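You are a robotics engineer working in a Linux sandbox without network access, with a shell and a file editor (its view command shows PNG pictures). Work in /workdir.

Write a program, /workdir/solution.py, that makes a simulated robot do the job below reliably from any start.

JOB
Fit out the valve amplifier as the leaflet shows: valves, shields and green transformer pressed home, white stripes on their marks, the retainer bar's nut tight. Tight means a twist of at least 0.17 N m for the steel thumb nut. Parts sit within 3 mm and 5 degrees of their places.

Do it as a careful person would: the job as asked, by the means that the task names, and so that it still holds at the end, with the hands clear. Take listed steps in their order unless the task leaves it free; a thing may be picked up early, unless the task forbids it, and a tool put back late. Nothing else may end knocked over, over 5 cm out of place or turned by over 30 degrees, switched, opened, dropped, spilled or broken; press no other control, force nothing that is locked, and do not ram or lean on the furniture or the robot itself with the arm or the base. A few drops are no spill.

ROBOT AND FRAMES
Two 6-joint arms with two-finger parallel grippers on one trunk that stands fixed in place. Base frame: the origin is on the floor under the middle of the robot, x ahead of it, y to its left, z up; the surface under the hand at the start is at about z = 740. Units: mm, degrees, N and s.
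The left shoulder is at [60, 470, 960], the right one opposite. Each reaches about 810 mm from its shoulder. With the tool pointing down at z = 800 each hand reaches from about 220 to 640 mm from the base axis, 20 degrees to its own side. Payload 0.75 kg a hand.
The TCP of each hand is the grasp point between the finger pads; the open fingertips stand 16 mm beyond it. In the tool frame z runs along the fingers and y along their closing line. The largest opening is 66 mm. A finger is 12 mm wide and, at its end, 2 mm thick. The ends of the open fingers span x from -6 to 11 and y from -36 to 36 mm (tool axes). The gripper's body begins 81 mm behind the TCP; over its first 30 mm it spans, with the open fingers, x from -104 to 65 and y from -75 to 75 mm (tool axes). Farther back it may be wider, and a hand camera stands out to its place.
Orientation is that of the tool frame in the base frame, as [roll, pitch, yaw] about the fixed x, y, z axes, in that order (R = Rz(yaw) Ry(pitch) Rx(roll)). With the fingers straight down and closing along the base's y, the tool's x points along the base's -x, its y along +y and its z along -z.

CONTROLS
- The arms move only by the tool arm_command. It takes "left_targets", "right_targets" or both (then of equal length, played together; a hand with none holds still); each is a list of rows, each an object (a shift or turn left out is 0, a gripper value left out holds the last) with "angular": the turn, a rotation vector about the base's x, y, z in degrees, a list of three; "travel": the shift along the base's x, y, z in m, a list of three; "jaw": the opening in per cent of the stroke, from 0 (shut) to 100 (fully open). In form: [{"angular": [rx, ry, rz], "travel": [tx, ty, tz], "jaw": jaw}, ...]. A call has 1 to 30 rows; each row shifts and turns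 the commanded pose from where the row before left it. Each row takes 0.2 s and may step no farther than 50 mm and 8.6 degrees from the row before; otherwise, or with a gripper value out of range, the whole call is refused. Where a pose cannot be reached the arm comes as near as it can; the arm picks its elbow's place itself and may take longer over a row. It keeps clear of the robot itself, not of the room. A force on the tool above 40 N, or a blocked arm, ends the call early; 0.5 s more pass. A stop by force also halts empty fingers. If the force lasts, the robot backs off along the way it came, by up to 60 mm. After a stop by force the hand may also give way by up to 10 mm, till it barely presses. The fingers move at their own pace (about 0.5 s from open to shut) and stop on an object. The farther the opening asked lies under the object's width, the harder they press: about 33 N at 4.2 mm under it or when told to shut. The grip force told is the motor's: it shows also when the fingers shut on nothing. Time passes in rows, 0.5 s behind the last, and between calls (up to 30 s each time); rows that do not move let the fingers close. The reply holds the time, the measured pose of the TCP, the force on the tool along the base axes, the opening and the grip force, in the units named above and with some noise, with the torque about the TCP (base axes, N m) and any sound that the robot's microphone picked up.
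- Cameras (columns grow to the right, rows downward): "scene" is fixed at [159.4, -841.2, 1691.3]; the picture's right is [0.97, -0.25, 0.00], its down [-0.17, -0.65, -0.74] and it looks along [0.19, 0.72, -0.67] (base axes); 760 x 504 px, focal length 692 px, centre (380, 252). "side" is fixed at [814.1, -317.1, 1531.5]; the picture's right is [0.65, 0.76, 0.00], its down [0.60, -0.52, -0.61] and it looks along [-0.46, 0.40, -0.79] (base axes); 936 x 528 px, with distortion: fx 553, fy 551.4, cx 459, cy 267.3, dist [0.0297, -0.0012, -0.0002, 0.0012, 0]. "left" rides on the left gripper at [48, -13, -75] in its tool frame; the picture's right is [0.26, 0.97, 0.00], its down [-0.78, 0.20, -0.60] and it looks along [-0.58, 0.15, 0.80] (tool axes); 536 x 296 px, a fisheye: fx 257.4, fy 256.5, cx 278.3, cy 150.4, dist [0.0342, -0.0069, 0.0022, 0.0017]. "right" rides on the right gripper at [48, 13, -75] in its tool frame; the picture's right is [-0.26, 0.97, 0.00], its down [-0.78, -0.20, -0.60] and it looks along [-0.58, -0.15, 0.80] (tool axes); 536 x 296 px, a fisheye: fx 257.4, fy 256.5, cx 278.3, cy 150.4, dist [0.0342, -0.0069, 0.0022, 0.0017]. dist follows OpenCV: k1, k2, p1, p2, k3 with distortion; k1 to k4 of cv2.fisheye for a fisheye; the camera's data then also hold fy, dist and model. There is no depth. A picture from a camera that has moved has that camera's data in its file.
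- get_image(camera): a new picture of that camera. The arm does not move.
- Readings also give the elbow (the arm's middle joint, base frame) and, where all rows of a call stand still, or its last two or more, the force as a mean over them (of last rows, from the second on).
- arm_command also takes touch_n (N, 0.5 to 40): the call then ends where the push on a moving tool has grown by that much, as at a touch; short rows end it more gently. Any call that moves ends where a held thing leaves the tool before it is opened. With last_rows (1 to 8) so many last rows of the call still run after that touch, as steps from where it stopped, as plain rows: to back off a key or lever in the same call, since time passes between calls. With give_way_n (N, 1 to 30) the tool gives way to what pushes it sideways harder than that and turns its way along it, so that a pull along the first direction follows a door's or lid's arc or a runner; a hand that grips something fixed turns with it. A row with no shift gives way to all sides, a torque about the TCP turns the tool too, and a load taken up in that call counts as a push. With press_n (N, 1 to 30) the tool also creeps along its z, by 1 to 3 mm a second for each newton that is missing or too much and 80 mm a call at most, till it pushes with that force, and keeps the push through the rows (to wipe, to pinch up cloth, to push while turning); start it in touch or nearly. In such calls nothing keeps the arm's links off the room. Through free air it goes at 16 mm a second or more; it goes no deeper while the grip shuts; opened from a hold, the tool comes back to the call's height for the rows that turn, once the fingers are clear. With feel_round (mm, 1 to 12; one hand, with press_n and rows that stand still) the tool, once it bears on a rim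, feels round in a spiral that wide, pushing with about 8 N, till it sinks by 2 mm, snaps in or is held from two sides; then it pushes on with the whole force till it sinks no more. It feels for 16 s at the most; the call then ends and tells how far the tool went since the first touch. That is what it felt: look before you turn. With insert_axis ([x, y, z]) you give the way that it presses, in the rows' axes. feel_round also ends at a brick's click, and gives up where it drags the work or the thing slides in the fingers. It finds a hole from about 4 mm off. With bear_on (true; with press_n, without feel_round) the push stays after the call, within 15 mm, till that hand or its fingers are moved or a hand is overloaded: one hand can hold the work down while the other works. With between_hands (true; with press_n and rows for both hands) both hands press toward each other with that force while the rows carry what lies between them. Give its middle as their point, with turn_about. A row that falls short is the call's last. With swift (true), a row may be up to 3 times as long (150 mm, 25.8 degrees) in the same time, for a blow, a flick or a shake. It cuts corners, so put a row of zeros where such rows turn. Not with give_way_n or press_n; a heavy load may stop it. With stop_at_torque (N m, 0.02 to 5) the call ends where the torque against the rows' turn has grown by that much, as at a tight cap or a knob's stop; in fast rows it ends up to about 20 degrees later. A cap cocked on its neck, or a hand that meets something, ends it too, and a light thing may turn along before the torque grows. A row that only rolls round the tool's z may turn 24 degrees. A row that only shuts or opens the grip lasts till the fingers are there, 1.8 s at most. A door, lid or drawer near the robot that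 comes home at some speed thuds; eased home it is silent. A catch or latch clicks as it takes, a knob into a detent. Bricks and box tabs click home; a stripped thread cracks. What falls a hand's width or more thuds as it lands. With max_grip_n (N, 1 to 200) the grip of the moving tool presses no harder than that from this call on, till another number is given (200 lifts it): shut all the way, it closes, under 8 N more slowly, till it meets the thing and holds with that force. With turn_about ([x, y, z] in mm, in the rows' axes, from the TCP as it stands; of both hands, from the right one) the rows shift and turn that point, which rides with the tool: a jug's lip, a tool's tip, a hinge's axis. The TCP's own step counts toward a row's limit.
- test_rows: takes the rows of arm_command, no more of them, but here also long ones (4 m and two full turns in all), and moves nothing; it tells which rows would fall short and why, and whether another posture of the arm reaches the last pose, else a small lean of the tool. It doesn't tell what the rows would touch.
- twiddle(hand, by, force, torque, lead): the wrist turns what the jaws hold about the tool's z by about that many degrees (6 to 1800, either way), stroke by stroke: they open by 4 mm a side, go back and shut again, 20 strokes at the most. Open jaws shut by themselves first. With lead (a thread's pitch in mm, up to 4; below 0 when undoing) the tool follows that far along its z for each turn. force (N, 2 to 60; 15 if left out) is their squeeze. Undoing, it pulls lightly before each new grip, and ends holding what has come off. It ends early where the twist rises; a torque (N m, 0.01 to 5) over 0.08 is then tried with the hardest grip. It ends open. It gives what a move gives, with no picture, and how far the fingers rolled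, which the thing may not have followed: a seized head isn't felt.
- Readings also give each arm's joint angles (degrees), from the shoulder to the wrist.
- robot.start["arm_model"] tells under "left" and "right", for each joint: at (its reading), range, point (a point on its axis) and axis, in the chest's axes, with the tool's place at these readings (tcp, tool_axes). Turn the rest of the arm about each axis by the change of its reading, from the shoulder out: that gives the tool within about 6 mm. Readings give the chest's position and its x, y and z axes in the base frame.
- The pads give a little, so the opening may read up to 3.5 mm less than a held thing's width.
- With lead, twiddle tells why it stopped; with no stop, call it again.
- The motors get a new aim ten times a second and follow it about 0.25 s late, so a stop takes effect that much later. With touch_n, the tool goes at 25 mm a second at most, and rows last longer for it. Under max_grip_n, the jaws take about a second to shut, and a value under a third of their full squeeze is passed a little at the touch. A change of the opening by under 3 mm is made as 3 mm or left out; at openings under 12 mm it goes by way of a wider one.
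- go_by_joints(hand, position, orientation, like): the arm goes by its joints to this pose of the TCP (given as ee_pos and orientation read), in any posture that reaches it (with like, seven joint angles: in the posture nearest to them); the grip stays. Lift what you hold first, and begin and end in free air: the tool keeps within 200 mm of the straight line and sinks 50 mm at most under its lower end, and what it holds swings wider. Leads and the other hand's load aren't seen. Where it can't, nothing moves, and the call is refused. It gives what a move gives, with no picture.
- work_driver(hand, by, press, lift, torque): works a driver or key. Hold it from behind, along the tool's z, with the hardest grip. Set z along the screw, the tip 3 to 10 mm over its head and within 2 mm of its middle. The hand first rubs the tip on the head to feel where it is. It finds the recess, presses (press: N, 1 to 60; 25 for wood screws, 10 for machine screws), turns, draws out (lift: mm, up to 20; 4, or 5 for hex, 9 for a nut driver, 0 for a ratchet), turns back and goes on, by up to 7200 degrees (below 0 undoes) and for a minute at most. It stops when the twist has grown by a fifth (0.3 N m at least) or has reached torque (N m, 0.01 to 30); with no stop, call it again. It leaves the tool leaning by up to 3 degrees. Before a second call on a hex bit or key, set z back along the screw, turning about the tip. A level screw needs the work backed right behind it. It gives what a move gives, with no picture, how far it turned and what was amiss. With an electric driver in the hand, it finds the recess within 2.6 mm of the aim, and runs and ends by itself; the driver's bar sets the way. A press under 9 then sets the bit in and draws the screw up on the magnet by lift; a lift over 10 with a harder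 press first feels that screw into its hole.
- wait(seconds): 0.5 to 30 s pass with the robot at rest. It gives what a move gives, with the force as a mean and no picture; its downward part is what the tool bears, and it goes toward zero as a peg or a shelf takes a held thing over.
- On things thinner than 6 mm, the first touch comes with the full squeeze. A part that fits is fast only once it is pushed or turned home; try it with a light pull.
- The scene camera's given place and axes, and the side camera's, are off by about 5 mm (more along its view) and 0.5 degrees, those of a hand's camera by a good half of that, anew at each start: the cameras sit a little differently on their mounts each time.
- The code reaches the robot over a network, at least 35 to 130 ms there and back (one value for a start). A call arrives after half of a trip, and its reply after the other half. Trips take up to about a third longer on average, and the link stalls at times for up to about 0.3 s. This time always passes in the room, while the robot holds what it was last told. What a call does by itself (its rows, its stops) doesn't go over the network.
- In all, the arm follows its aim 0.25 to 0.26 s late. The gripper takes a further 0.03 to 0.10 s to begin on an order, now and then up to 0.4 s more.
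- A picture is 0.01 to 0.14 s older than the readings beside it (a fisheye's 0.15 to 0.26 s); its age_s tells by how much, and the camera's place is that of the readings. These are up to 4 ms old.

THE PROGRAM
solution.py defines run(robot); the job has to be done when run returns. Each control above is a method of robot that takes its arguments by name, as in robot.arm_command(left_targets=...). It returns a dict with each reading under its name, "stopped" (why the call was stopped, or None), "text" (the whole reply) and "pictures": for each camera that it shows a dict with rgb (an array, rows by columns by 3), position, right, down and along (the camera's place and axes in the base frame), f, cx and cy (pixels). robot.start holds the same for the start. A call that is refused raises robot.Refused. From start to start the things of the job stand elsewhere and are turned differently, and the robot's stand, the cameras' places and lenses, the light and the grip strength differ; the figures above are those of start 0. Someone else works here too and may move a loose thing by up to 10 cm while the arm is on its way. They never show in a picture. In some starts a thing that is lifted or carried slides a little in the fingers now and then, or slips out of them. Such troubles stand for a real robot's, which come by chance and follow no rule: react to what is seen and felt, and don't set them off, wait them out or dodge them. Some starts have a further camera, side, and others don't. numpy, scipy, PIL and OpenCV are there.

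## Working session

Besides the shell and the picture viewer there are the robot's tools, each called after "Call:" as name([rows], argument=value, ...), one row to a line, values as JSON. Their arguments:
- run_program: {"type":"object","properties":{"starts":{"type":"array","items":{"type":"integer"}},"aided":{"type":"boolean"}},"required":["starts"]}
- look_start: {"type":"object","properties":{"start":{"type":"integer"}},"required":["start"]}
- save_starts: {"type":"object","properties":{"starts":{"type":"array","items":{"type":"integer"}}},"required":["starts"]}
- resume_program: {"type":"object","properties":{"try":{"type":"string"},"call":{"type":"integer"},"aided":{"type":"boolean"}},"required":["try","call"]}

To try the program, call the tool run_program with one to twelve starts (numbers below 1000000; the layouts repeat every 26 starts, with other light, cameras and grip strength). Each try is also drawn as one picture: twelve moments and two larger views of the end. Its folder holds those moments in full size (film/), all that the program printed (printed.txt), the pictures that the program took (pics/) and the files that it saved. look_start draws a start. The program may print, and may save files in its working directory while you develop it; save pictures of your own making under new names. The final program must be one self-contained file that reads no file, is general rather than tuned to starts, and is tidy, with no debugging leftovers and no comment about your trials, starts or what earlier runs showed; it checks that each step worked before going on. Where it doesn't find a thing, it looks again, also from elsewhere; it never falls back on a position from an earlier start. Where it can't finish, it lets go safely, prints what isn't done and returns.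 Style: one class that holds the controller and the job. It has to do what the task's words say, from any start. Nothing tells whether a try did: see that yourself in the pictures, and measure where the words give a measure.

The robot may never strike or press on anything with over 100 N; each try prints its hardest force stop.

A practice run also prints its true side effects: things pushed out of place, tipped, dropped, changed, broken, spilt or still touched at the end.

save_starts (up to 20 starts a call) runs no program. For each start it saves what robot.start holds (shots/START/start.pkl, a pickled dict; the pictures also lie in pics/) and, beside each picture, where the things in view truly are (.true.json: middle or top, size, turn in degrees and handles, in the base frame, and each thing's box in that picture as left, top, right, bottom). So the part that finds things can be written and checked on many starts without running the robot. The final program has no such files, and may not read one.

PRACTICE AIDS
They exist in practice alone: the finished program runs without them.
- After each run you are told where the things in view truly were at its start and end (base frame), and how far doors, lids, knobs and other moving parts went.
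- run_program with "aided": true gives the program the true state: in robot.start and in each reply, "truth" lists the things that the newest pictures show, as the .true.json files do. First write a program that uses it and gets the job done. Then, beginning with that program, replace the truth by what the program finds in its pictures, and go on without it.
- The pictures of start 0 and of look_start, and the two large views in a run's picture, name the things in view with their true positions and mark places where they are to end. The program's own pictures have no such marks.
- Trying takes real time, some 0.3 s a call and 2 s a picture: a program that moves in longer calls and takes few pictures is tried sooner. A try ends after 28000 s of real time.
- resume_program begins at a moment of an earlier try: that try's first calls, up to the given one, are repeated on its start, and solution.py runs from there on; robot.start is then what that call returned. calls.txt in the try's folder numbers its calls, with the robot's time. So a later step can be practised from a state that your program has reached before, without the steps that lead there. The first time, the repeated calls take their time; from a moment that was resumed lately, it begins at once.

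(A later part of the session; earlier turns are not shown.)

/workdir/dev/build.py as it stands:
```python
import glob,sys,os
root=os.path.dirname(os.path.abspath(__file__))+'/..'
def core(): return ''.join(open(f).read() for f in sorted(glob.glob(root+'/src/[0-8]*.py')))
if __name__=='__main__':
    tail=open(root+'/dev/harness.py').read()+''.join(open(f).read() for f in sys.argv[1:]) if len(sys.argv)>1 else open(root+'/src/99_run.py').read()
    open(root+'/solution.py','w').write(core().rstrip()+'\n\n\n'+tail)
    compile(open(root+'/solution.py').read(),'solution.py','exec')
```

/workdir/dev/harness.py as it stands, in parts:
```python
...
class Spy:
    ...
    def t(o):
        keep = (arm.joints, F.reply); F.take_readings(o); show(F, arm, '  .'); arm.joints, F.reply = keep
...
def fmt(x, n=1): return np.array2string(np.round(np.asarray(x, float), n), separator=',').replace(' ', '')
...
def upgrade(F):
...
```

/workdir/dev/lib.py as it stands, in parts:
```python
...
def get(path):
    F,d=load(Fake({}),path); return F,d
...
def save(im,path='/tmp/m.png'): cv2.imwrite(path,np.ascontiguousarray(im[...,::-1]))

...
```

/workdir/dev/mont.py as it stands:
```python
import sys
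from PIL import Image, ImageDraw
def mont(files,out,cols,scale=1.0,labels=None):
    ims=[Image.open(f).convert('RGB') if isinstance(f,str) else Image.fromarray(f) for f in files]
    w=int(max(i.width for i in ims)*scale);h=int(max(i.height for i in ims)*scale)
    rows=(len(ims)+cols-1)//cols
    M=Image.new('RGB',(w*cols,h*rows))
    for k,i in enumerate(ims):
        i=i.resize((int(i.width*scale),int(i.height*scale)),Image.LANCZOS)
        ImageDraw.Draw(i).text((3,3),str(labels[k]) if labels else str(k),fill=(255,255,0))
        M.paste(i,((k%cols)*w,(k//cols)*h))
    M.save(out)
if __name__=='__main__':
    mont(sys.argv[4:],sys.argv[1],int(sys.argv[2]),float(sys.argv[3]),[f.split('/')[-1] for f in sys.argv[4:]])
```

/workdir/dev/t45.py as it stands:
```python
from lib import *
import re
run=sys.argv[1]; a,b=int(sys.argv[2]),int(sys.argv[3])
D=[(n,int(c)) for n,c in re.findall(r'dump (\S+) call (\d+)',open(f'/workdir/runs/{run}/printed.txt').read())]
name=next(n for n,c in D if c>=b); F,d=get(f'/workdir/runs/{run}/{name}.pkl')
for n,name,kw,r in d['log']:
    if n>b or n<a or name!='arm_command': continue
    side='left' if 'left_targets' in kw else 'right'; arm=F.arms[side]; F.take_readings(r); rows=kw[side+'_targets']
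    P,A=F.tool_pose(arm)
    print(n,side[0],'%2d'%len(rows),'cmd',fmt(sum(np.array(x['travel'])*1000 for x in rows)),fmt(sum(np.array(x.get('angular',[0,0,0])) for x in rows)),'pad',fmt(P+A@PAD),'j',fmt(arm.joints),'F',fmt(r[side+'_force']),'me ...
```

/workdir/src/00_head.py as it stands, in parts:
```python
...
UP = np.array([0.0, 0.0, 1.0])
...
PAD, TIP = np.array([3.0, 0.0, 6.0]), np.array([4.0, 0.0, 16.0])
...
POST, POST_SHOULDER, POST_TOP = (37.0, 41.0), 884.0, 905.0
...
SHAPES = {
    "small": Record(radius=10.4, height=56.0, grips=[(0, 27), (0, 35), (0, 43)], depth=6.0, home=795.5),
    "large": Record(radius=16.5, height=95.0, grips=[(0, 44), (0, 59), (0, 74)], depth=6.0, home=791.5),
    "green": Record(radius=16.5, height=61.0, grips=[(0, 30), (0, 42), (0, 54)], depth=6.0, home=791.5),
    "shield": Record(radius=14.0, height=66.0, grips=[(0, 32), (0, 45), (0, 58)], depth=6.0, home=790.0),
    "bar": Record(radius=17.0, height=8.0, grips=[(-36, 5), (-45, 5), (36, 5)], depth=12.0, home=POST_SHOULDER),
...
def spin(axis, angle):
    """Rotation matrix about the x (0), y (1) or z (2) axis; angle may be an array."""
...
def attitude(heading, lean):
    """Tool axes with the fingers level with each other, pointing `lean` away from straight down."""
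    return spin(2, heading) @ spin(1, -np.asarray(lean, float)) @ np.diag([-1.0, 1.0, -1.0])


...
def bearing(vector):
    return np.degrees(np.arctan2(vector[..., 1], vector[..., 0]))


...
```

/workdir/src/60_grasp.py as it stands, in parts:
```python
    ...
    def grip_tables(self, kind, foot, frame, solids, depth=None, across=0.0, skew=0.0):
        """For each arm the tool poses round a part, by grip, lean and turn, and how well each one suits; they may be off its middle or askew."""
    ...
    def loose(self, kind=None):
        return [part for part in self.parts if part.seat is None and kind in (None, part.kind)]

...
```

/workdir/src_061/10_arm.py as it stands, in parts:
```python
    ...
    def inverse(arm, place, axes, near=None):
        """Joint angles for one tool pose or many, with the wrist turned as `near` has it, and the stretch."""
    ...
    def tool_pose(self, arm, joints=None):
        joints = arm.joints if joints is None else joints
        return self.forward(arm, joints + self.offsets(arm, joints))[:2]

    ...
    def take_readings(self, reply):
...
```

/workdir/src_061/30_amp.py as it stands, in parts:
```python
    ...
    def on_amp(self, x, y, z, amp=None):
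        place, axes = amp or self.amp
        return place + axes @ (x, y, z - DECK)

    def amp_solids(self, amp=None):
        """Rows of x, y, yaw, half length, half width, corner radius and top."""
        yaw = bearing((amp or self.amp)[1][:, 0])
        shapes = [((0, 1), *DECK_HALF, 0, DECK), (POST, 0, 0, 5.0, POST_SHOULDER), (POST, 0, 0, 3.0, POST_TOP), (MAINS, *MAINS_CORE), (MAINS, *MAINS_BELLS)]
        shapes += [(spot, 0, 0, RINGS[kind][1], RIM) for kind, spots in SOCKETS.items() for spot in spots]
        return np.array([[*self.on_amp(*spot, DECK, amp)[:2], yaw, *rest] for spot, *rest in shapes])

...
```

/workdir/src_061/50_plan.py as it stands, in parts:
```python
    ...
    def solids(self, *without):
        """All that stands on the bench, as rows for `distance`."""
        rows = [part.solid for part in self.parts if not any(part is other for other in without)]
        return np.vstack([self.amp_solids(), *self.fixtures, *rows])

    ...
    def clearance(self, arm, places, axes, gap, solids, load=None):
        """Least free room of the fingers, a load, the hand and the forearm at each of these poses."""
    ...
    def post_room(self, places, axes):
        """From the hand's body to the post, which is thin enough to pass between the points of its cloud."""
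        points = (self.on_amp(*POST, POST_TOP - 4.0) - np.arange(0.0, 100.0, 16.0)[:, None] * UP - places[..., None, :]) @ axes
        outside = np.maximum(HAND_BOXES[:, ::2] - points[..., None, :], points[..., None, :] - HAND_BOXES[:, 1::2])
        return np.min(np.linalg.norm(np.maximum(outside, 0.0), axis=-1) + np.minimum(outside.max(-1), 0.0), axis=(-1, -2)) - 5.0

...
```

```bash
cd /workdir/dev; export PYTHONPATH=$PYTHONPATH:.; python3 t45.py 064_start58 163 191 | cut -c1-150; python3 t45.py 064_start58 192 194 | cut -c1-150; echo;  python3 t45.py 064_start6 73 83 | cut -c1-150; echo; python3 t45.py 064_start32 69 78 | cut -c1-150; grep -o "'valve amplifier'[^}]*" /dev/null; python3 - <<'E'
from lib import *
for run,ms in (('064_start58',('m3','m4')),):
  for m in ms:
    F,d=get(f'/workdir/runs/{run}/{m}.pkl')
    for n,name,kw,r in d['log']:
        if r.get('truth') and n>160: print(n,name,[(t['name'][:9],t['centre'],t['yaw'],t['tilt']) for t in r['truth'] if 'ampl' in t['name'] or 'large' in t['name']])
E
```

```text
163 l  1 cmd [0.,0.,0.] [0.,0.,0.] pad [366.5,430.3,1075.3] j [6.6,-16.5,103.7,1.7,83.5,7.9] F [0.7,-1.2,-0.8] mean [0.89, -0.61, -0.28] T [0.05,-0.08
164 l 19 cmd [213.4,-400.9,-155.3] [-1.8,-21.1,-18.5] pad [569.9,18.3,919.8] j [44.1,55.9,31.1,-13.3,65.4,28.8] F [-22.3,21.9,-3.6] mean [-21.51, 21.5
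166 l  7 cmd [80.1,47.3,-65.2] [-3.5,-11.6,2.3] pad [647.4,57.6,860.5] j [37.5,58.2,43.4,-21.6,39.1,34.] F [1.2,-2.2,4.2] mean None T [0.12,0.28,0.13]
167 l  5 cmd [1.9,-1.1,-8.5] [0.,-0.3,-0.2] pad [649.2,56.9,850.6] j [37.4,59.3,43.3,-22.5,37.8,34.7] F [-1.7,-0.1,4.8] mean [-3.78, 2.86, 3.77] T [0.
168 l  3 cmd [-3.3,-1.9,-3.3] [0.5,0.5,-0.1] pad [647.4,58.5,845.3] j [37.5,59.7,43.,-22.3,38.9,34.5] F [-20.8,17.4,2.3] mean [-17.81, 14.77, 2.55] T 
169 l  5 cmd [1.8,3.1,-17.4] [-0.1,-0.1,0.2] pad [648.1,58.,831.2] j [37.4,61.,43.2,-22.7,37.1,35.] F [1.6,-2.,4.] mean [2.74, -2.59, 4.18] T [0.13,0.
170 l  5 cmd [-0.9,-2.3,-13.2] [-0.2,-0.3,0.] pad [650.3,55.1,827.1] j [37.4,61.4,44.,-24.4,34.5,36.5] F [7.8,-5.6,7.] mean [7.3, -5.75, 7.15] T [0.51
171 l  3 cmd [-0.4,-0.4,3.5] [-0.1,0.,0.1] pad [650.3,55.2,826.9] j [37.4,61.4,44.,-24.5,34.5,36.4] F [0.6,0.6,5.1] mean [0.91, -0.09, 5.42] T [0.35,0
172 l  3 cmd [-0.8,0.7,-4.2] [0.3,0.3,0.] pad [650.1,55.,825.6] j [37.5,61.4,44.5,-25.1,33.9,36.6] F [19.6,-14.3,6.7] mean [19.8, -14.4, 6.05] T [0.8,
173 l  3 cmd [1.3,-1.2,1.4] [0.1,-0.8,-0.5] pad [650.6,55.1,825.2] j [37.5,61.5,44.5,-25.5,33.7,37.2] F [8.,-5.6,5.7] mean [4.46, -2.63, 6.19] T [0.44
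174 l  3 cmd [0.1,0.5,-3.4] [0.5,-0.1,-0.2] pad [650.5,55.4,822.9] j [37.5,61.7,44.6,-26.1,33.7,37.2] F [-10.9,10.3,6.2] mean [0.56, 0.74, 6.38] T [0.
175 l  3 cmd [0.8,-0.2,2.] [0.3,-0.5,-0.2] pad [650.5,55.3,822.3] j [37.6,61.8,44.4,-26.3,33.8,36.9] F [-12.7,11.7,5.1] mean [-11.34, 10.8, 6.42] T [0
176 l  3 cmd [-0.9,0.5,-3.1] [0.4,0.2,-0.] pad [650.6,55.9,820.8] j [37.6,61.9,44.5,-27.1,33.7,37.1] F [3.7,-1.7,6.1] mean [-4.03, 4.73, 6.13] T [0.48
177 l  3 cmd [1.1,-0.1,2.7] [0.5,-0.7,-0.3] pad [650.3,55.7,820.3] j [37.6,61.9,44.5,-26.9,33.7,36.4] F [-3.5,4.6,5.4] mean [-7.13, 6.79, 4.54] T [0.2
178 l  3 cmd [-1.1,0.4,-5.2] [0.1,0.5,0.1] pad [650.2,55.9,819.4] j [37.7,61.9,44.9,-27.7,33.4,37.] F [-5.4,6.,4.2] mean [1.81, -0.29, 5.17] T [0.4,0.
179 l  3 cmd [0.8,2.8,3.6] [-2.1,2.2,2.] pad [649.3,56.1,817.8] j [37.4,62.5,43.2,-23.8,35.2,36.] F [17.,-14.,5.2] mean [3.05, -2.17, 2.29] T [0.94,1.
180 l  2 cmd [-3.7,-0.8,-9.6] [0.7,0.8,-0.1] pad [649.3,56.2,817.8] j [37.4,62.5,43.1,-24.,35.3,36.1] F [13.1,-9.9,5.9] mean None T [0.56,0.9,-0.11] t
181 l  2 cmd [-0.9,0.7,-1.8] [0.3,0.3,0.1] pad [648.9,56.6,817.5] j [37.4,62.5,43.1,-23.9,35.6,35.8] F [1.4,2.9,3.5] mean None T [0.61,1.06,-0.24] tq/
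182 l  2 cmd [-0.6,0.8,-2.7] [0.2,0.3,0.1] pad [649.,56.6,817.5] j [37.5,62.5,43.1,-24.3,35.6,36.3] F [13.3,-8.5,7.] mean None T [1.03,1.57,-0.01] tq/
183 l  2 cmd [-1.,-0.1,-1.7] [0.2,0.2,0.] pad [648.7,57.,817.3] j [37.5,62.7,42.7,-24.2,36.2,36.1] F [5.9,-1.9,6.1] mean None T [0.69,1.22,-0.25] tq/k
184 l  2 cmd [-0.3,0.4,-1.6] [0.1,0.2,0.] pad [648.7,57.,817.3] j [37.5,62.6,42.9,-24.4,36.1,36.3] F [21.4,-13.5,7.8] mean None T [1.09,1.68,0.01] tq/
186 l  2 cmd [3.5,2.4,-1.] [-0.4,-0.4,0.1] pad [648.7,57.3,814.9] j [37.5,63.1,42.3,-24.1,36.6,35.9] F [-9.5,7.8,10.5] mean None T [0.72,0.92,-0.18] t
187 l  2 cmd [1.7,0.,3.9] [-0.3,-0.4,0.] pad [649.3,57.6,812.8] j [37.4,63.1,42.6,-24.,35.8,36.5] F [17.8,-15.2,6.3] mean None T [0.88,1.1,0.09] tq/k 
188 l  3 cmd [0.,0.,0.] [0.,0.,0.] pad [649.3,57.7,812.6] j [37.4,63.1,42.7,-24.,35.8,36.5] F [10.5,-8.6,6.9] mean [11.91, -9.86, 7.18] T [0.86,1.16,0
189 l  5 cmd [3.,-2.9,67.] [-1.6,-2.,-0.1] pad [644.7,58.6,813.9] j [37.5,62.7,42.4,-22.1,38.,35.4] F [-2.8,0.6,0.1] mean None T [0.,-0.07,0.01] tq/k 
190 l  5 cmd [0.6,-1.8,52.6] [-1.,-1.1,-0.3] pad [638.,57.3,813.7] j [37.8,62.7,41.5,-20.,40.8,33.1] F [21.6,-17.6,-21.3] mean None T [0.11,-0.21,0.1]
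192 l 30 cmd [-285.3,27.2,158.2] [4.,38.9,-119.] pad [636.8,58.2,818.4] j [37.9,62.,41.9,-20.1,41.4,33.] F [-20.2,16.3,2.9] mean None T [0.14,0.28,0.0
193 l  5 cmd [0.6,-1.8,54.] [-1.,-1.1,-0.3] pad [635.3,58.7,841.4] j [37.8,60.1,40.8,-17.9,44.7,30.3] F [-3.6,2.5,-7.2] mean None T [-0.1,-0.24,-0.1] 

74 l  1 cmd [0.,0.,0.] [0.,0.,0.] pad [331.3,2.1,775.4] j [60.4,61.8,42.1,-3.2,90.8,152.4] F [7.9,-14.4,1.5] mean [5.65, -9.52, 1.43] T [0.22,0.23,-0.
75 l 28 cmd [243.9,22.1,136.7] [-2.,-33.7,-104.7] pad [573.8,17.8,920.2] j [44.,59.,25.,-13.4,68.9,30.] F [-8.9,8.7,0.6] mean [-15.6, 14.65, -0.94] T 
77 l  8 cmd [74.9,45.3,-64.8] [-3.3,-12.2,1.5] pad [647.4,58.1,855.1] j [37.6,59.1,42.5,-21.9,39.9,35.3] F [10.6,-9.,3.] mean None T [0.19,0.25,0.07] 
78 l  5 cmd [0.4,0.9,-18.9] [0.6,-0.1,-0.1] pad [648.3,59.,840.6] j [37.4,60.1,43.3,-23.,38.,36.1] F [-6.7,4.9,3.7] mean [-4.69, 2.47, 3.92] T [0.09,0
79 l  5 cmd [-0.5,-2.6,-12.7] [-0.,-0.3,0.1] pad [649.9,57.6,831.9] j [37.5,61.2,43.3,-24.7,36.6,37.7] F [6.8,-5.8,4.4] mean [3.89, -2.83, 5.2] T [0.3
80 l  3 cmd [-1.7,1.,-1.9] [0.5,0.5,0.2] pad [649.5,57.6,831.5] j [37.6,61.2,43.4,-24.8,36.5,36.8] F [-1.6,2.2,3.3] mean [2.31, -0.76, 4.34] T [0.43,0
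81 l  3 cmd [-1.1,0.4,-6.] [0.3,0.4,-0.] pad [649.5,57.7,831.5] j [37.6,61.2,43.3,-25.1,36.7,36.9] F [-4.6,5.2,5.8] mean [-0.48, 1.12, 6.78] T [0.36,0
82 l  2 cmd [5.9,-1.1,23.] [-0.4,-2.3,-0.9] pad [650.1,57.5,834.4] j [37.6,61.2,42.8,-24.8,37.2,36.5] F [-20.1,16.1,0.8] mean None T [-0.17,-0.24,-0.1
83 l  9 cmd [-2.2,-1.5,101.5] [-1.2,-1.1,-0.8] pad [648.2,58.8,906.4] j [37.7,56.2,38.5,-19.9,46.,29.9] F [-3.,2.5,-6.9] mean None T [-0.12,-0.24,-0.0

70 l  1 cmd [0.,0.,0.] [0.,0.,0.] pad [373.1,430.2,1076.8] j [8.3,-16.3,103.4,-1.2,82.,8.6] F [-1.3,-1.3,-3.3] mean [-0.33, -0.8, -2.06] T [0.03,-0.23
71 r  8 cmd [-6.2,-6.8,235.] [1.5,-0.9,1.1] pad [324.3,-6.2,987.6] j [55.7,30.7,58.6,14.4,81.8,-55.7] F [-1.3,-1.3,-8.1] mean None T [0.27,-0.06,-0.03
72 r 20 cmd [45.6,-424.8,60.7] [-6.1,5.7,-111.6] pad [365.2,-427.5,1075.1] j [8.5,-16.1,103.,0.8,82.1,9.1] F [13.2,1.7,6.4] mean None T [0.05,0.17,0.0
73 l 19 cmd [231.,-322.,-215.6] [-12.9,-17.4,-54.6] pad [595.6,98.8,858.1] j [28.9,49.,55.3,20.9,50.1,-35.7] F [5.1,-3.3,5.1] mean [5.39, -2.88, 4.65]
75 l 10 cmd [55.,-31.4,2.2] [-20.5,-13.7,2.1] pad [648.6,59.7,866.5] j [26.8,55.,53.8,55.7,30.7,-66.1] F [2.2,2.4,12.6] mean None T [0.59,0.81,-0.35] 
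76 l  4 cmd [-2.4,-4.5,4.1] [-0.6,-1.1,-0.2] pad [649.5,59.9,868.9] j [26.8,54.5,55.1,58.6,29.2,-68.7] F [10.8,-0.2,9.9] mean [10.57, -0.51, 10.05] T 
77 l  2 cmd [6.4,1.2,28.1] [-1.5,-2.,0.6] pad [649.9,60.4,868.9] j [26.9,54.4,55.3,58.5,28.8,-68.7] F [17.5,-7.,-2.5] mean None T [0.05,0.38,-0.26] tq
78 l  9 cmd [-3.7,1.5,92.] [-0.1,-1.,-0.4] pad [649.3,60.6,945.7] j [26.9,48.7,51.,45.3,35.4,-54.] F [-3.1,1.2,-7.7] mean None T [-0.1,-0.11,0.17] tq/
161 get_image [('valve amp', [526.0, 154.0, 822.0], -85.0, 0), ('large val', [647.0, 65.0, 787.0], 175.0, 0), ('large val', [94.0, -334.0, 17.0], -1.0, 90)]
162 arm_command [('valve amp', [526.0, 154.0, 822.0], -85.0, 0), ('large val', [647.0, 65.0, 787.0], 175.0, 0), ('large val', [94.0, -334.0, 17.0], -1.0, 90)]
163 arm_command [('valve amp', [526.0, 154.0, 822.0], -85.0, 0), ('large val', [647.0, 65.0, 787.0], 175.0, 0), ('large val', [94.0, -334.0, 17.0], -1.0, 90)]
164 arm_command [('valve amp', [526.0, 154.0, 822.0], -85.0, 0), ('large val', [647.0, 65.0, 787.0], 175.0, 0), ('large val', [94.0, -334.0, 17.0], -1.0, 90), ('amplifier', [829.0, -25.0, 873.0], -93.0, 0)]
165 get_image [('valve amp', [526.0, 154.0, 822.0], -85.0, 0), ('large val', [647.0, 65.0, 787.0], 175.0, 0), ('large val', [94.0, -334.0, 17.0], -1.0, 90), ('amplifier', [829.0, -25.0, 873.0], -93.0, 0)]
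166 arm_command [('valve amp', [526.0, 154.0, 822.0], -85.0, 0), ('large val', [647.0, 65.0, 787.0], 175.0, 0), ('large val', [94.0, -334.0, 17.0], -1.0, 90), ('amplifier', [829.0, -25.0, 873.0], -93.0, 0)]
167 arm_command [('valve amp', [526.0, 154.0, 822.0], -85.0, 0), ('large val', [647.0, 65.0, 787.0], 175.0, 0), ('large val', [94.0, -334.0, 17.0], -1.0, 90), ('amplifier', [829.0, -25.0, 873.0], -93.0, 0)]
168 arm_command [('valve amp', [526.0, 154.0, 822.0], -85.0, 0), ('large val', [647.0, 65.0, 787.0], 175.0, 0), ('large val', [94.0, -334.0, 17.0], -1.0, 90), ('amplifier', [829.0, -25.0, 873.0], -93.0, 0)]
169 arm_command [('valve amp', [526.0, 154.0, 822.0], -85.0, 0), ('large val', [647.0, 65.0, 787.0], 175.0, 0), ('large val', [94.0, -334.0, 17.0], -1.0, 90), ('amplifier', [829.0, -25.0, 873.0], -93.0, 0)]
170 arm_command [('valve amp', [526.0, 154.0, 822.0], -85.0, 0), ('large val', [647.0, 65.0, 787.0], 175.0, 0), ('large val', [94.0, -334.0, 17.0], -1.0, 90), ('amplifier', [829.0, -25.0, 873.0], -93.0, 0)]
171 arm_command [('valve amp', [526.0, 154.0, 822.0], -85.0, 0), ('large val', [647.0, 65.0, 787.0], 175.0, 0), ('large val', [94.0, -334.0, 17.0], -1.0, 90), ('amplifier', [829.0, -25.0, 873.0], -93.0, 0)]
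172 arm_command [('valve amp', [526.0, 154.0, 822.0], -85.0, 0), ('large val', [647.0, 65.0, 787.0], 175.0, 0), ('large val', [94.0, -334.0, 17.0], -1.0, 90), ('amplifier', [829.0, -25.0, 873.0], -93.0, 0)]
173 arm_command [('valve amp', [526.0, 154.0, 822.0], -85.0, 0), ('large val', [647.0, 65.0, 787.0], 175.0, 0), ('large val', [94.0, -334.0, 17.0], -1.0, 90), ('amplifier', [829.0, -25.0, 873.0], -93.0, 0)]
174 arm_command [('valve amp', [526.0, 154.0, 822.0], -85.0, 0), ('large val', [647.0, 65.0, 787.0], 175.0, 0), ('large val', [94.0, -334.0, 17.0], -1.0, 90), ('amplifier', [829.0, -25.0, 873.0], -93.0, 0)]
175 arm_command [('valve amp', [526.0, 154.0, 822.0], -85.0, 0), ('large val', [647.0, 65.0, 787.0], 175.0, 0), ('large val', [94.0, -334.0, 17.0], -1.0, 90), ('amplifier', [829.0, -25.0, 873.0], -93.0, 0)]
176 arm_command [('valve amp', [526.0, 154.0, 822.0], -85.0, 0), ('large val', [647.0, 65.0, 787.0], 175.0, 0), ('large val', [94.0, -334.0, 17.0], -1.0, 90), ('amplifier', [829.0, -25.0, 873.0], -93.0, 0)]
177 arm_command [('valve amp', [526.0, 154.0, 822.0], -85.0, 0), ('large val', [647.0, 65.0, 787.0], 175.0, 0), ('large val', [94.0, -334.0, 17.0], -1.0, 90), ('amplifier', [829.0, -25.0, 873.0], -93.0, 0)]
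178 arm_command [('valve amp', [526.0, 154.0, 822.0], -85.0, 0), ('large val', [647.0, 65.0, 787.0], 175.0, 0), ('large val', [94.0, -334.0, 17.0], -1.0, 90), ('amplifier', [829.0, -25.0, 873.0], -93.0, 0)]
179 arm_command [('valve amp', [526.0, 154.0, 822.0], -85.0, 0), ('large val', [647.0, 65.0, 787.0], 175.0, 0), ('large val', [94.0, -334.0, 17.0], -1.0, 90), ('amplifier', [829.0, -25.0, 873.0], -93.0, 0)]
180 arm_command [('valve amp', [526.0, 154.0, 822.0], -85.0, 0), ('large val', [647.0, 65.0, 787.0], 175.0, 0), ('large val', [94.0, -334.0, 17.0], -1.0, 90), ('amplifier', [829.0, -25.0, 873.0], -93.0, 0)]
181 arm_command [('valve amp', [526.0, 154.0, 822.0], -85.0, 0), ('large val', [647.0, 65.0, 787.0], 175.0, 0), ('large val', [94.0, -334.0, 17.0], -1.0, 90), ('amplifier', [829.0, -25.0, 873.0], -93.0, 0)]
182 arm_command [('valve amp', [526.0, 154.0, 822.0], -85.0, 0), ('large val', [647.0, 65.0, 787.0], 175.0, 0), ('large val', [94.0, -334.0, 17.0], -1.0, 90), ('amplifier', [829.0, -25.0, 873.0], -93.0, 0)]
183 arm_command [('valve amp', [526.0, 155.0, 822.0], -85.0, 0), ('large val', [647.0, 65.0, 787.0], 175.0, 0), ('large val', [94.0, -334.0, 17.0], -1.0, 90), ('amplifier', [829.0, -25.0, 873.0], -93.0, 0)]
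184 arm_command [('valve amp', [526.0, 155.0, 822.0], -85.0, 0), ('large val', [647.0, 65.0, 787.0], 175.0, 0), ('large val', [94.0, -334.0, 17.0], -1.0, 90), ('amplifier', [829.0, -25.0, 873.0], -93.0, 0)]
185 get_image [('valve amp', [526.0, 155.0, 822.0], -85.0, 0), ('large val', [647.0, 65.0, 787.0], 175.0, 0), ('large val', [94.0, -334.0, 17.0], -1.0, 90), ('amplifier', [829.0, -25.0, 873.0], -93.0, 0)]
186 arm_command [('valve amp', [526.0, 155.0, 822.0], -85.0, 0), ('large val', [647.0, 65.0, 787.0], 175.0, 0), ('large val', [94.0, -334.0, 17.0], -1.0, 90), ('amplifier', [829.0, -25.0, 873.0], -93.0, 0)]
187 arm_command [('valve amp', [526.0, 155.0, 822.0], -85.0, 0), ('large val', [647.0, 65.0, 787.0], 175.0, 0), ('large val', [94.0, -334.0, 17.0], -1.0, 90), ('amplifier', [829.0, -25.0, 873.0], -93.0, 0)]
188 arm_command [('valve amp', [525.0, 155.0, 822.0], -85.0, 0), ('large val', [647.0, 65.0, 787.0], 175.0, 0), ('large val', [94.0, -334.0, 17.0], -1.0, 90), ('amplifier', [829.0, -25.0, 873.0], -93.0, 0)]
189 arm_command [('valve amp', [522.0, 155.0, 822.0], -86.0, 0), ('large val', [642.0, 66.0, 789.0], 176.0, 2), ('large val', [94.0, -334.0, 17.0], -1.0, 90), ('amplifier', [829.0, -25.0, 873.0], -93.0, 0)]
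190 arm_command [('valve amp', [519.0, 154.0, 822.0], -88.0, 0), ('large val', [634.0, 65.0, 789.0], 175.0, 4), ('large val', [94.0, -334.0, 17.0], -1.0, 90), ('amplifier', [829.0, -25.0, 873.0], -93.0, 0)]
191 get_image [('valve amp', [519.0, 154.0, 822.0], -88.0, 0), ('large val', [634.0, 65.0, 789.0], 175.0, 4), ('large val', [94.0, -334.0, 17.0], -1.0, 90), ('amplifier', [829.0, -25.0, 873.0], -93.0, 0)]
192 arm_command [('valve amp', [517.0, 155.0, 822.0], -88.0, 0), ('large val', [633.0, 67.0, 793.0], 175.0, 4), ('large val', [94.0, -334.0, 17.0], -1.0, 90), ('amplifier', [829.0, -25.0, 873.0], -93.0, 0)]
193 arm_command [('valve amp', [517.0, 155.0, 822.0], -88.0, 0), ('large val', [631.0, 66.0, 817.0], 175.0, 5), ('large val', [94.0, -334.0, 17.0], -1.0, 90), ('amplifier', [829.0, -25.0, 873.0], -93.0, 0)]
194 get_image [('valve amp', [517.0, 155.0, 822.0], -88.0, 0), ('large val', [631.0, 66.0, 817.0], 175.0, 5), ('large val', [94.0, -334.0, 17.0], -1.0, 90), ('amplifier', [829.0, -25.0, 873.0], -93.0, 0)]
```

```bash
cd /workdir/dev; export PYTHONPATH=$PYTHONPATH:.; python3 - <<'E'
from lib import *
for run,m,ns in (('064_start58','m3',(168,169,170,174,178,184,187,189,190)),('064_start6','m1',(78,79,80,81,82)),('064_start32','m1',(75,76,77))):
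    F,d=get(f'/workdir/runs/{run}/{m}.pkl'); arm=F.arms['left']
    for n,name,kw,r in d['log']:
        if n in ns:
            F.take_readings(r); P,A=F.tool_pose(arm)
            print(run,n,fmt(P+A@PAD),'top',fmt((F.on_amp(*POST,POST_TOP)-P)@A),'shoulder',fmt((F.on_amp(*POST,POST_SHOULDER)-P)@A),'z850',fmt((F.on_amp(*POST,850.)-P)@A),'room %.1f'%F.post_room(P,A))
print(F.amp_solids())
E
ls ../runs/064_start58/film | head -20
```

```text
064_start58 168 [647.4,58.5,845.3] top [25.3,30.6,-99.9] shoulder [40.2,30.2,-85.] z850 [64.2,29.7,-60.9] room 1.0
064_start58 169 [648.1,58.,831.2] top [15.8,30.3,-110.7] shoulder [30.7,30.1,-95.9] z850 [54.7,29.6,-71.8] room -1.7
064_start58 170 [650.3,55.1,827.1] top [11.9,31.1,-116.3] shoulder [27.2,31.,-101.9] z850 [51.8,30.6,-78.5] room -0.9
064_start58 174 [650.5,55.4,822.9] top [8.5,31.4,-119.1] shoulder [23.8,30.8,-104.8] z850 [48.7,30.,-81.6] room -0.7
064_start58 178 [650.2,55.9,819.4] top [6.1,32.1,-120.9] shoulder [21.5,30.9,-106.7] z850 [46.4,29.1,-83.6] room -0.9
064_start58 184 [648.7,57.,817.3] top [6.4,31.9,-121.] shoulder [21.3,31.4,-106.2] z850 [45.5,30.5,-82.3] room -0.6
064_start58 187 [649.3,57.6,812.8] top [3.6,30.9,-124.5] shoulder [18.5,30.6,-109.7] z850 [42.5,30.1,-85.6] room -1.4
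064_start58 189 [644.7,58.6,813.9] top [4.6,31.7,-120.3] shoulder [19.1,31.5,-105.] z850 [42.4,31.2,-80.3] room -0.5
064_start58 190 [638.,57.3,813.7] top [5.1,35.2,-116.3] shoulder [18.9,34.8,-100.5] z850 [41.3,34.2,-74.9] room 1.2
064_start6 78 [648.3,59.,840.6] top [21.8,30.,-104.1] shoulder [36.7,29.9,-89.3] z850 [60.8,29.7,-65.4] room 0.5
064_start6 79 [649.9,57.6,831.9] top [15.5,31.,-111.8] shoulder [30.6,30.9,-97.2] z850 [55.,30.6,-73.5] room -1.0
064_start6 80 [649.5,57.6,831.5] top [15.5,31.,-111.8] shoulder [30.6,30.6,-97.2] z850 [55.,29.9,-73.5] room -1.0
064_start6 81 [649.5,57.7,831.5] top [15.6,31.2,-111.6] shoulder [30.7,30.7,-97.] z850 [55.1,29.9,-73.4] room -0.9
064_start6 82 [650.1,57.5,834.4] top [18.1,31.2,-110.1] shoulder [33.2,30.7,-95.5] z850 [57.7,29.9,-71.8] room -0.8
064_start32 75 [648.6,59.7,866.5] top [22.,-34.3,-90.1] shoulder [39.4,-34.2,-78.2] z850 [67.4,-34.2,-59.1] room 0.3
064_start32 76 [649.5,59.9,868.9] top [22.3,-34.1,-89.8] shoulder [39.9,-34.1,-78.3] z850 [68.4,-34.2,-59.7] room 0.7
064_start32 77 [649.9,60.4,868.9] top [22.1,-34.1,-89.8] shoulder [39.7,-34.3,-78.3] z850 [68.2,-34.5,-59.7] room 0.5
[[527.43 149.41 -85.43 111.7   74.5    0.   790.  ]
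 [570.25 115.71 -85.43   0.     0.     5.   884.  ]
 [570.25 115.71 -85.43   0.     0.     3.   905.  ]
 [561.17 229.35 -85.43  30.5   19.     0.   850.  ]
 [561.17 229.35 -85.43  18.5   25.     5.   842.  ]
 [491.93  66.31 -85.43   0.     0.    17.5  802.  ]
 [573.19  78.83 -85.43   0.     0.    17.5  802.  ]
 [567.3  152.59 -85.43   0.     0.    17.5  802.  ]
 [487.63 120.14 -85.43   0.     0.    11.7  802.  ]
 [483.49 171.98 -85.43   0.     0.    11.7  802.  ]
 [479.35 223.81 -85.43   0.     0.    11.7  802.  ]]
00_0s.png
01_23s.png
02_52s.png
03_121s.png
04_166s.png
05_209s.png
06_262s.png
07_328s.png
08_436s.png
09_636s.png
10_787s.png
11_963s.png
```

```bash
cd /workdir; ls runs/065_start32/pics | grep side; cat runs/065_start32/calls.txt | grep -n side | head; ls runs/066_start32/pics runs/066_start32/film
```

```text
082_side.json
082_side.png
107_side.json
107_side.png
188_side.json
188_side.png
214_side.json
214_side.png
runs/066_start32/film:
00_77s.png
01_84s.png
02_84s.png
03_90s.png
04_96s.png
05_101s.png
06_101s.png
07_106s.png
08_112s.png
09_119s.png
10_119s.png
11_124s.png

runs/066_start32/pics:
082_side.json
082_side.png
109_side.json
109_side.png
```

```bash
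cd /workdir/dev; export PYTHONPATH=$PYTHONPATH:.; python3 - <<'E'
from PIL import Image
import numpy as np
ims=[Image.open(f'/workdir/runs/066_start32/film/{n}.png').convert('RGB') for n in ('00_77s','03_90s','05_101s')]+[Image.open('/workdir/runs/066_start32/pics/109_side.png').convert('RGB')]
print([i.size for i in ims])
o=Image.new('RGB',(1500,1000))
for k,i in enumerate(ims):
    a=(255*(np.array(i.resize((750,500),Image.LANCZOS))/255)**.55).astype(np.uint8); o.paste(Image.fromarray(a),(750*(k%2),500*(k//2)))
o.save('/tmp/m.png')
E
```

```text
[(640, 400), (640, 400), (640, 400), (936, 528)]
```

View /tmp/m.png

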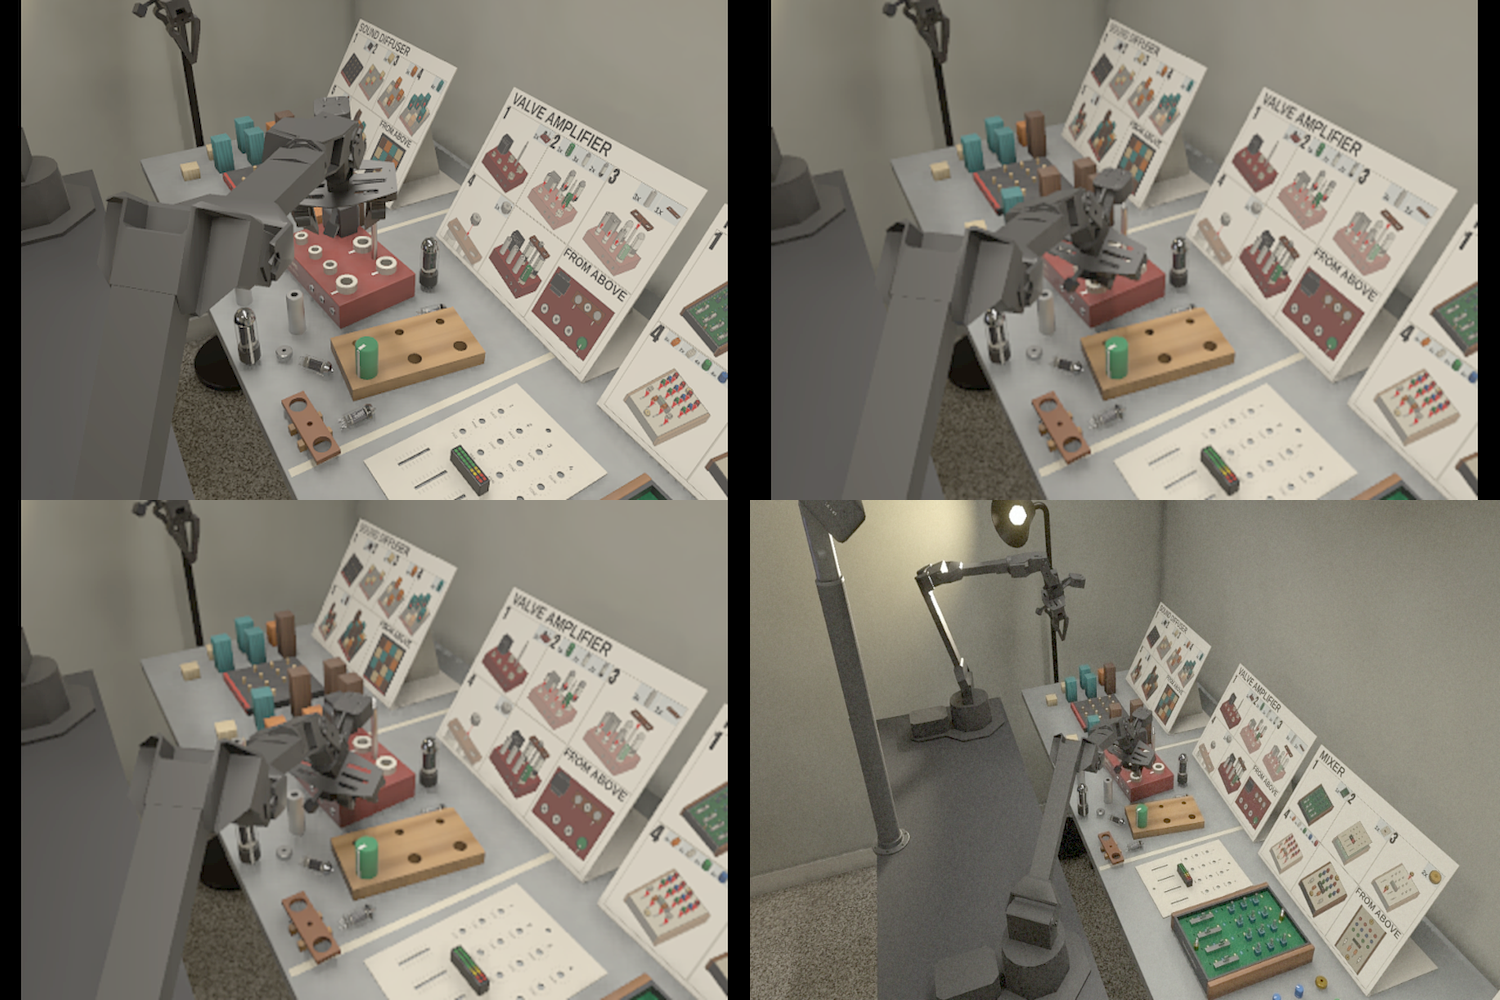

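```bash
cd /workdir/dev; export PYTHONPATH=$PYTHONPATH:.; cat > t64.py <<'E'
from lib import *
F,d=get('/workdir/runs/064_start32/m0.pkl'); upgrade(F)
part=max(F.loose('large'),key=lambda p:p.foot[0]); so=F.solids(part); arm=F.arms['left']
H,L=[a.ravel() for a in np.meshgrid(np.arange(-80,10,2.5),np.arange(25,80,2.5))]
for h in (59,74,80):
  for depth in (6,10):
    for across in (11,-11):
        axes=spin(2,H)@attitude(0.,L)
        places=part.foot+h*UP-axes@(PAD[0],across,depth)
        room=F.clearance(arm,places,axes,66.,so); st=F.inverse(arm,places,axes)[1]; out=''
        for lim in (575,585,592,598):
            i=np.where(st<lim,room,-99).argmax(); out+=' | %.1f h%.0f l%.1f'%(room[i],H[i],L[i])
        print(h,depth,across,out)
E
python3 t64.py
```

```text
59 6 11  | -4.7 h-22 l50.0 | -2.2 h-20 l45.0 | -0.7 h-20 l42.5 | 1.0 h-15 l42.5
59 6 -11  | -5.6 h-50 l50.0 | -4.5 h-52 l47.5 | -2.0 h-52 l45.0 | 0.0 h-55 l42.5
59 10 11  | -5.2 h-22 l47.5 | -4.4 h-22 l45.0 | -2.1 h-15 l45.0 | 0.3 h-18 l40.0
59 10 -11  | -6.2 h-50 l55.0 | -4.8 h-52 l45.0 | -2.0 h-52 l42.5 | -1.2 h-52 l40.0
74 6 11  | -4.7 h-22 l50.0 | -2.2 h-20 l45.0 | 0.5 h-20 l42.5 | 2.3 h-20 l40.0
74 6 -11  | -4.1 h-50 l50.0 | -2.7 h-50 l47.5 | -2.0 h-52 l45.0 | 0.7 h-52 l42.5
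74 10 11  | -5.2 h-22 l47.5 | -1.7 h-22 l42.5 | -1.7 h-22 l40.0 | 0.7 h-20 l40.0
74 10 -11  | -4.5 h-50 l47.5 | -2.6 h-50 l45.0 | -2.0 h-52 l42.5 | 1.0 h-52 l40.0
80 6 11  | -4.7 h-22 l50.0 | -1.7 h-22 l45.0 | 0.5 h-20 l42.5 | 2.4 h-20 l40.0
80 6 -11  | -4.1 h-50 l50.0 | -2.6 h-50 l45.0 | -2.0 h-52 l45.0 | 0.7 h-52 l42.5
80 10 11  | -5.2 h-22 l47.5 | -3.0 h-22 l45.0 | -1.5 h-22 l40.0 | 2.3 h-20 l40.0
80 10 -11  | -4.5 h-50 l47.5 | -2.6 h-50 l45.0 | -1.7 h-52 l42.5 | 1.5 h-52 l40.0
```

```bash
cd /workdir/dev; export PYTHONPATH=$PYTHONPATH:.; sed -n 80,161p ../src/00_head.py | grep -n "small" ; cat > t65.py <<'E'
from lib import *
from t63 import top
F,d=get('/workdir/runs/064_start32/m8.pkl'); upgrade(F)
part=F.loose('small')[0]; rack=F.rack.copy(); print(part.foot,part.frame[:,2],rack)
SHAPES['small'].grips=[(0,14),(0,20),(0,27)]
for name,dr in (('none',(0,0,0)),('side25',(-4,-25,0)),('side38',(-6,-38,0)),('sideturn',(-10,-36,-5)),('sideturn2',(-2,-38,4)),('front',(-38,6,0)),('diag',(-27,-27,0))):
    F.rack[:3]=rack[:3]+dr; so=F.solids(part)
    for skew in (0,19,30,38):
        T=F.grip_tables('small',part.foot,part.frame,so,10.5,0.,float(skew))[1]; out=''
        for g in range(3):
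            m=T.merit[g]+.5*g; i=np.unravel_index(m.argmax(),m.shape); P,A=T.places[g][i],T.axes[g][i]; j,st=F.inverse(T.arm,P,A)
            out+=' | %.1f lean %.0f head %.0f roll %.0f st %.0f sh %.0f room %.1f'%(m[i],np.degrees(np.arccos(-A[2,2])),bearing(A[:,2]),np.degrees(np.arcsin(A[2,1])),st,j[1],F.clearance(T.arm,P,A,2*(10.4+10.4*skew/35)+11,so))
        print(name,skew,out)
E
python3 t65.py
```

```text
60:    "small": [(rings((10.1, 44.0), (7.5, 50.0), (1.5, 52.8)), "edge", 32, 0.1), (rings((10.4, 7.0), (10.4, 44.0)), "edge", 40, 0.1),
77:TELLTALES = {"small": (33.0, "-light", 0.17, 2.5), "large": (22.0, "-light", 0.25, 3.0), "green": (40.0, "green", 0.25, 4.0),
[583.63  -8.14 752.36] [ 0.99 -0.15 -0.06] [526.45 -66.33 171.41 105.    55.     0.   762.  ]
none 0  | -21.1 lean 39 head 35 roll 30 st 579 sh 66 room -13.5 | -22.1 lean 39 head 35 roll 30 st 583 sh 67 room -13.7 | -23.5 lean 39 head 35 roll 30 st 587 sh 69 room -14.2
none 19  | -19.7 lean 51 head 10 roll 0 st 578 sh 69 room -14.4 | -22.6 lean 52 head 16 roll 8 st 571 sh 67 room -17.6 | -23.4 lean 52 head 16 roll 8 st 575 sh 68 room -17.6
none 30  | -19.2 lean 47 head 15 roll -7 st 578 sh 68 room -13.3 | -20.0 lean 47 head 15 roll -7 st 582 sh 69 room -13.5 | -20.5 lean 51 head 21 roll 0 st 569 sh 66 room -16.0
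none 38  | -17.6 lean 48 head 16 roll -15 st 574 sh 67 room -11.7 | -18.2 lean 47 head 23 roll -7 st 572 sh 66 room -13.2 | -19.1 lean 48 head 16 roll -15 st 581 sh 69 room -11.8
side25 0  | -11.4 lean 38 head 22 roll 23 st 589 sh 69 room -2.5 | -13.1 lean 42 head 29 roll 30 st 577 sh 66 room -5.5 | -13.9 lean 42 head 29 roll 30 st 581 sh 68 room -5.5
side25 19  | -10.6 lean 42 head 18 roll 8 st 583 sh 68 room -4.1 | -11.4 lean 42 head 18 roll 8 st 587 sh 69 room -4.1 | -14.4 lean 47 head 17 roll 8 st 582 sh 69 room -7.7
side25 30  | -8.1 lean 41 head 21 roll 0 st 582 sh 67 room -2.8 | -9.2 lean 41 head 21 roll 0 st 585 sh 69 room -3.2 | -10.8 lean 46 head 21 roll 0 st 579 sh 68 room -5.6
side25 38  | -7.0 lean 42 head 21 roll -7 st 581 sh 67 room -1.0 | -7.7 lean 42 head 21 roll -7 st 584 sh 68 room -1.0 | -9.4 lean 41 head 29 roll 0 st 584 sh 68 room -3.6
side38 0  | -5.5 lean 42 head 18 roll 23 st 584 sh 68 room 2.6 | -8.4 lean 36 head 42 roll 30 st 590 sh 69 room 1.4 | -9.9 lean 39 head 35 roll 30 st 587 sh 69 room -0.5
side38 19  | -5.5 lean 42 head 18 roll 8 st 583 sh 68 room 1.0 | -6.6 lean 42 head 18 roll 8 st 587 sh 69 room 0.6 | -12.0 lean 43 head 26 roll 15 st 581 sh 68 room -5.1
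side38 30  | -2.9 lean 41 head 21 roll 0 st 582 sh 67 room 2.5 | -4.0 lean 41 head 21 roll 0 st 585 sh 69 room 2.1 | -9.5 lean 42 head 29 roll 8 st 582 sh 68 room -3.2
side38 38  | -1.8 lean 41 head 29 roll 0 st 576 sh 66 room 2.5 | -2.8 lean 41 head 29 roll 0 st 579 sh 67 room 2.1 | -4.1 lean 41 head 29 roll 0 st 584 sh 68 room 1.7
sideturn 0  | -5.8 lean 42 head 18 roll 23 st 584 sh 68 room 2.3 | -8.3 lean 36 head 42 roll 30 st 590 sh 69 room 1.5 | -9.9 lean 39 head 35 roll 30 st 587 sh 69 room -0.5
sideturn 19  | -5.5 lean 42 head 18 roll 8 st 583 sh 68 room 1.0 | -6.6 lean 42 head 18 roll 8 st 587 sh 69 room 0.6 | -9.5 lean 43 head 26 roll 15 st 581 sh 68 room -2.6
sideturn 30  | -2.3 lean 41 head 21 roll 0 st 582 sh 67 room 3.0 | -3.2 lean 41 head 21 roll 0 st 585 sh 69 room 2.9 | -6.6 lean 42 head 29 roll 8 st 582 sh 68 room -0.3
sideturn 38  | -1.3 lean 36 head 29 roll 0 st 589 sh 69 room 5.2 | -2.6 lean 41 head 29 roll 0 st 579 sh 67 room 2.3 | -3.5 lean 41 head 29 roll 0 st 584 sh 68 room 2.3
sideturn2 0  | -5.9 lean 42 head 18 roll 23 st 584 sh 68 room 2.2 | -9.5 lean 39 head 35 roll 30 st 583 sh 67 room -1.1 | -11.0 lean 39 head 35 roll 30 st 587 sh 69 room -1.7
sideturn2 19  | -8.4 lean 42 head 18 roll 8 st 583 sh 68 room -1.9 | -9.6 lean 42 head 18 roll 8 st 587 sh 69 room -2.4 | -12.5 lean 43 head 26 roll 15 st 581 sh 68 room -5.6
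sideturn2 30  | -4.4 lean 41 head 21 roll 0 st 582 sh 67 room 0.9 | -5.6 lean 41 head 21 roll 0 st 585 sh 69 room 0.5 | -9.7 lean 46 head 21 roll 0 st 579 sh 68 room -4.5
sideturn2 38  | -5.2 lean 42 head 21 roll -7 st 581 sh 67 room 0.7 | -4.7 lean 42 head 21 roll -7 st 584 sh 68 room 2.0 | -7.8 lean 41 head 29 roll 0 st 584 sh 68 room -2.1
front 0  | -21.4 lean 39 head 35 roll 30 st 579 sh 66 room -13.8 | -22.1 lean 39 head 35 roll 30 st 583 sh 67 room -13.7 | -21.6 lean 39 head 35 roll 30 st 587 sh 69 room -12.2
front 19  | -16.9 lean 42 head 18 roll 8 st 583 sh 68 room -10.4 | -14.9 lean 42 head 18 roll 8 st 587 sh 69 room -7.7 | -14.3 lean 43 head 26 roll 15 st 581 sh 68 room -7.5
front 30  | -9.1 lean 46 head 21 roll 0 st 571 sh 65 room -5.3 | -9.2 lean 41 head 21 roll 0 st 585 sh 69 room -3.1 | -8.3 lean 42 head 29 roll 8 st 582 sh 68 room -2.0
front 38  | -5.5 lean 42 head 21 roll -7 st 581 sh 67 room 0.4 | -3.2 lean 41 head 29 roll 0 st 579 sh 67 room 1.7 | -2.2 lean 41 head 29 roll 0 st 584 sh 68 room 3.6
diag 0  | -8.6 lean 38 head 22 roll 23 st 589 sh 69 room 0.3 | -10.2 lean 39 head 35 roll 30 st 583 sh 67 room -1.8 | -11.6 lean 39 head 35 roll 30 st 587 sh 69 room -2.3
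diag 19  | -9.2 lean 42 head 18 roll 8 st 583 sh 68 room -2.7 | -10.3 lean 42 head 18 roll 8 st 587 sh 69 room -3.1 | -13.4 lean 43 head 26 roll 15 st 581 sh 68 room -6.5
diag 30  | -7.4 lean 41 head 21 roll 0 st 582 sh 67 room -2.1 | -8.2 lean 41 head 21 roll 0 st 585 sh 69 room -2.1 | -9.7 lean 46 head 21 roll 0 st 579 sh 68 room -4.5
diag 38  | -5.2 lean 42 head 21 roll -7 st 581 sh 67 room 0.7 | -5.0 lean 42 head 21 roll -7 st 584 sh 68 room 1.6 | -6.2 lean 41 head 29 roll 0 st 584 sh 68 room -0.4
```

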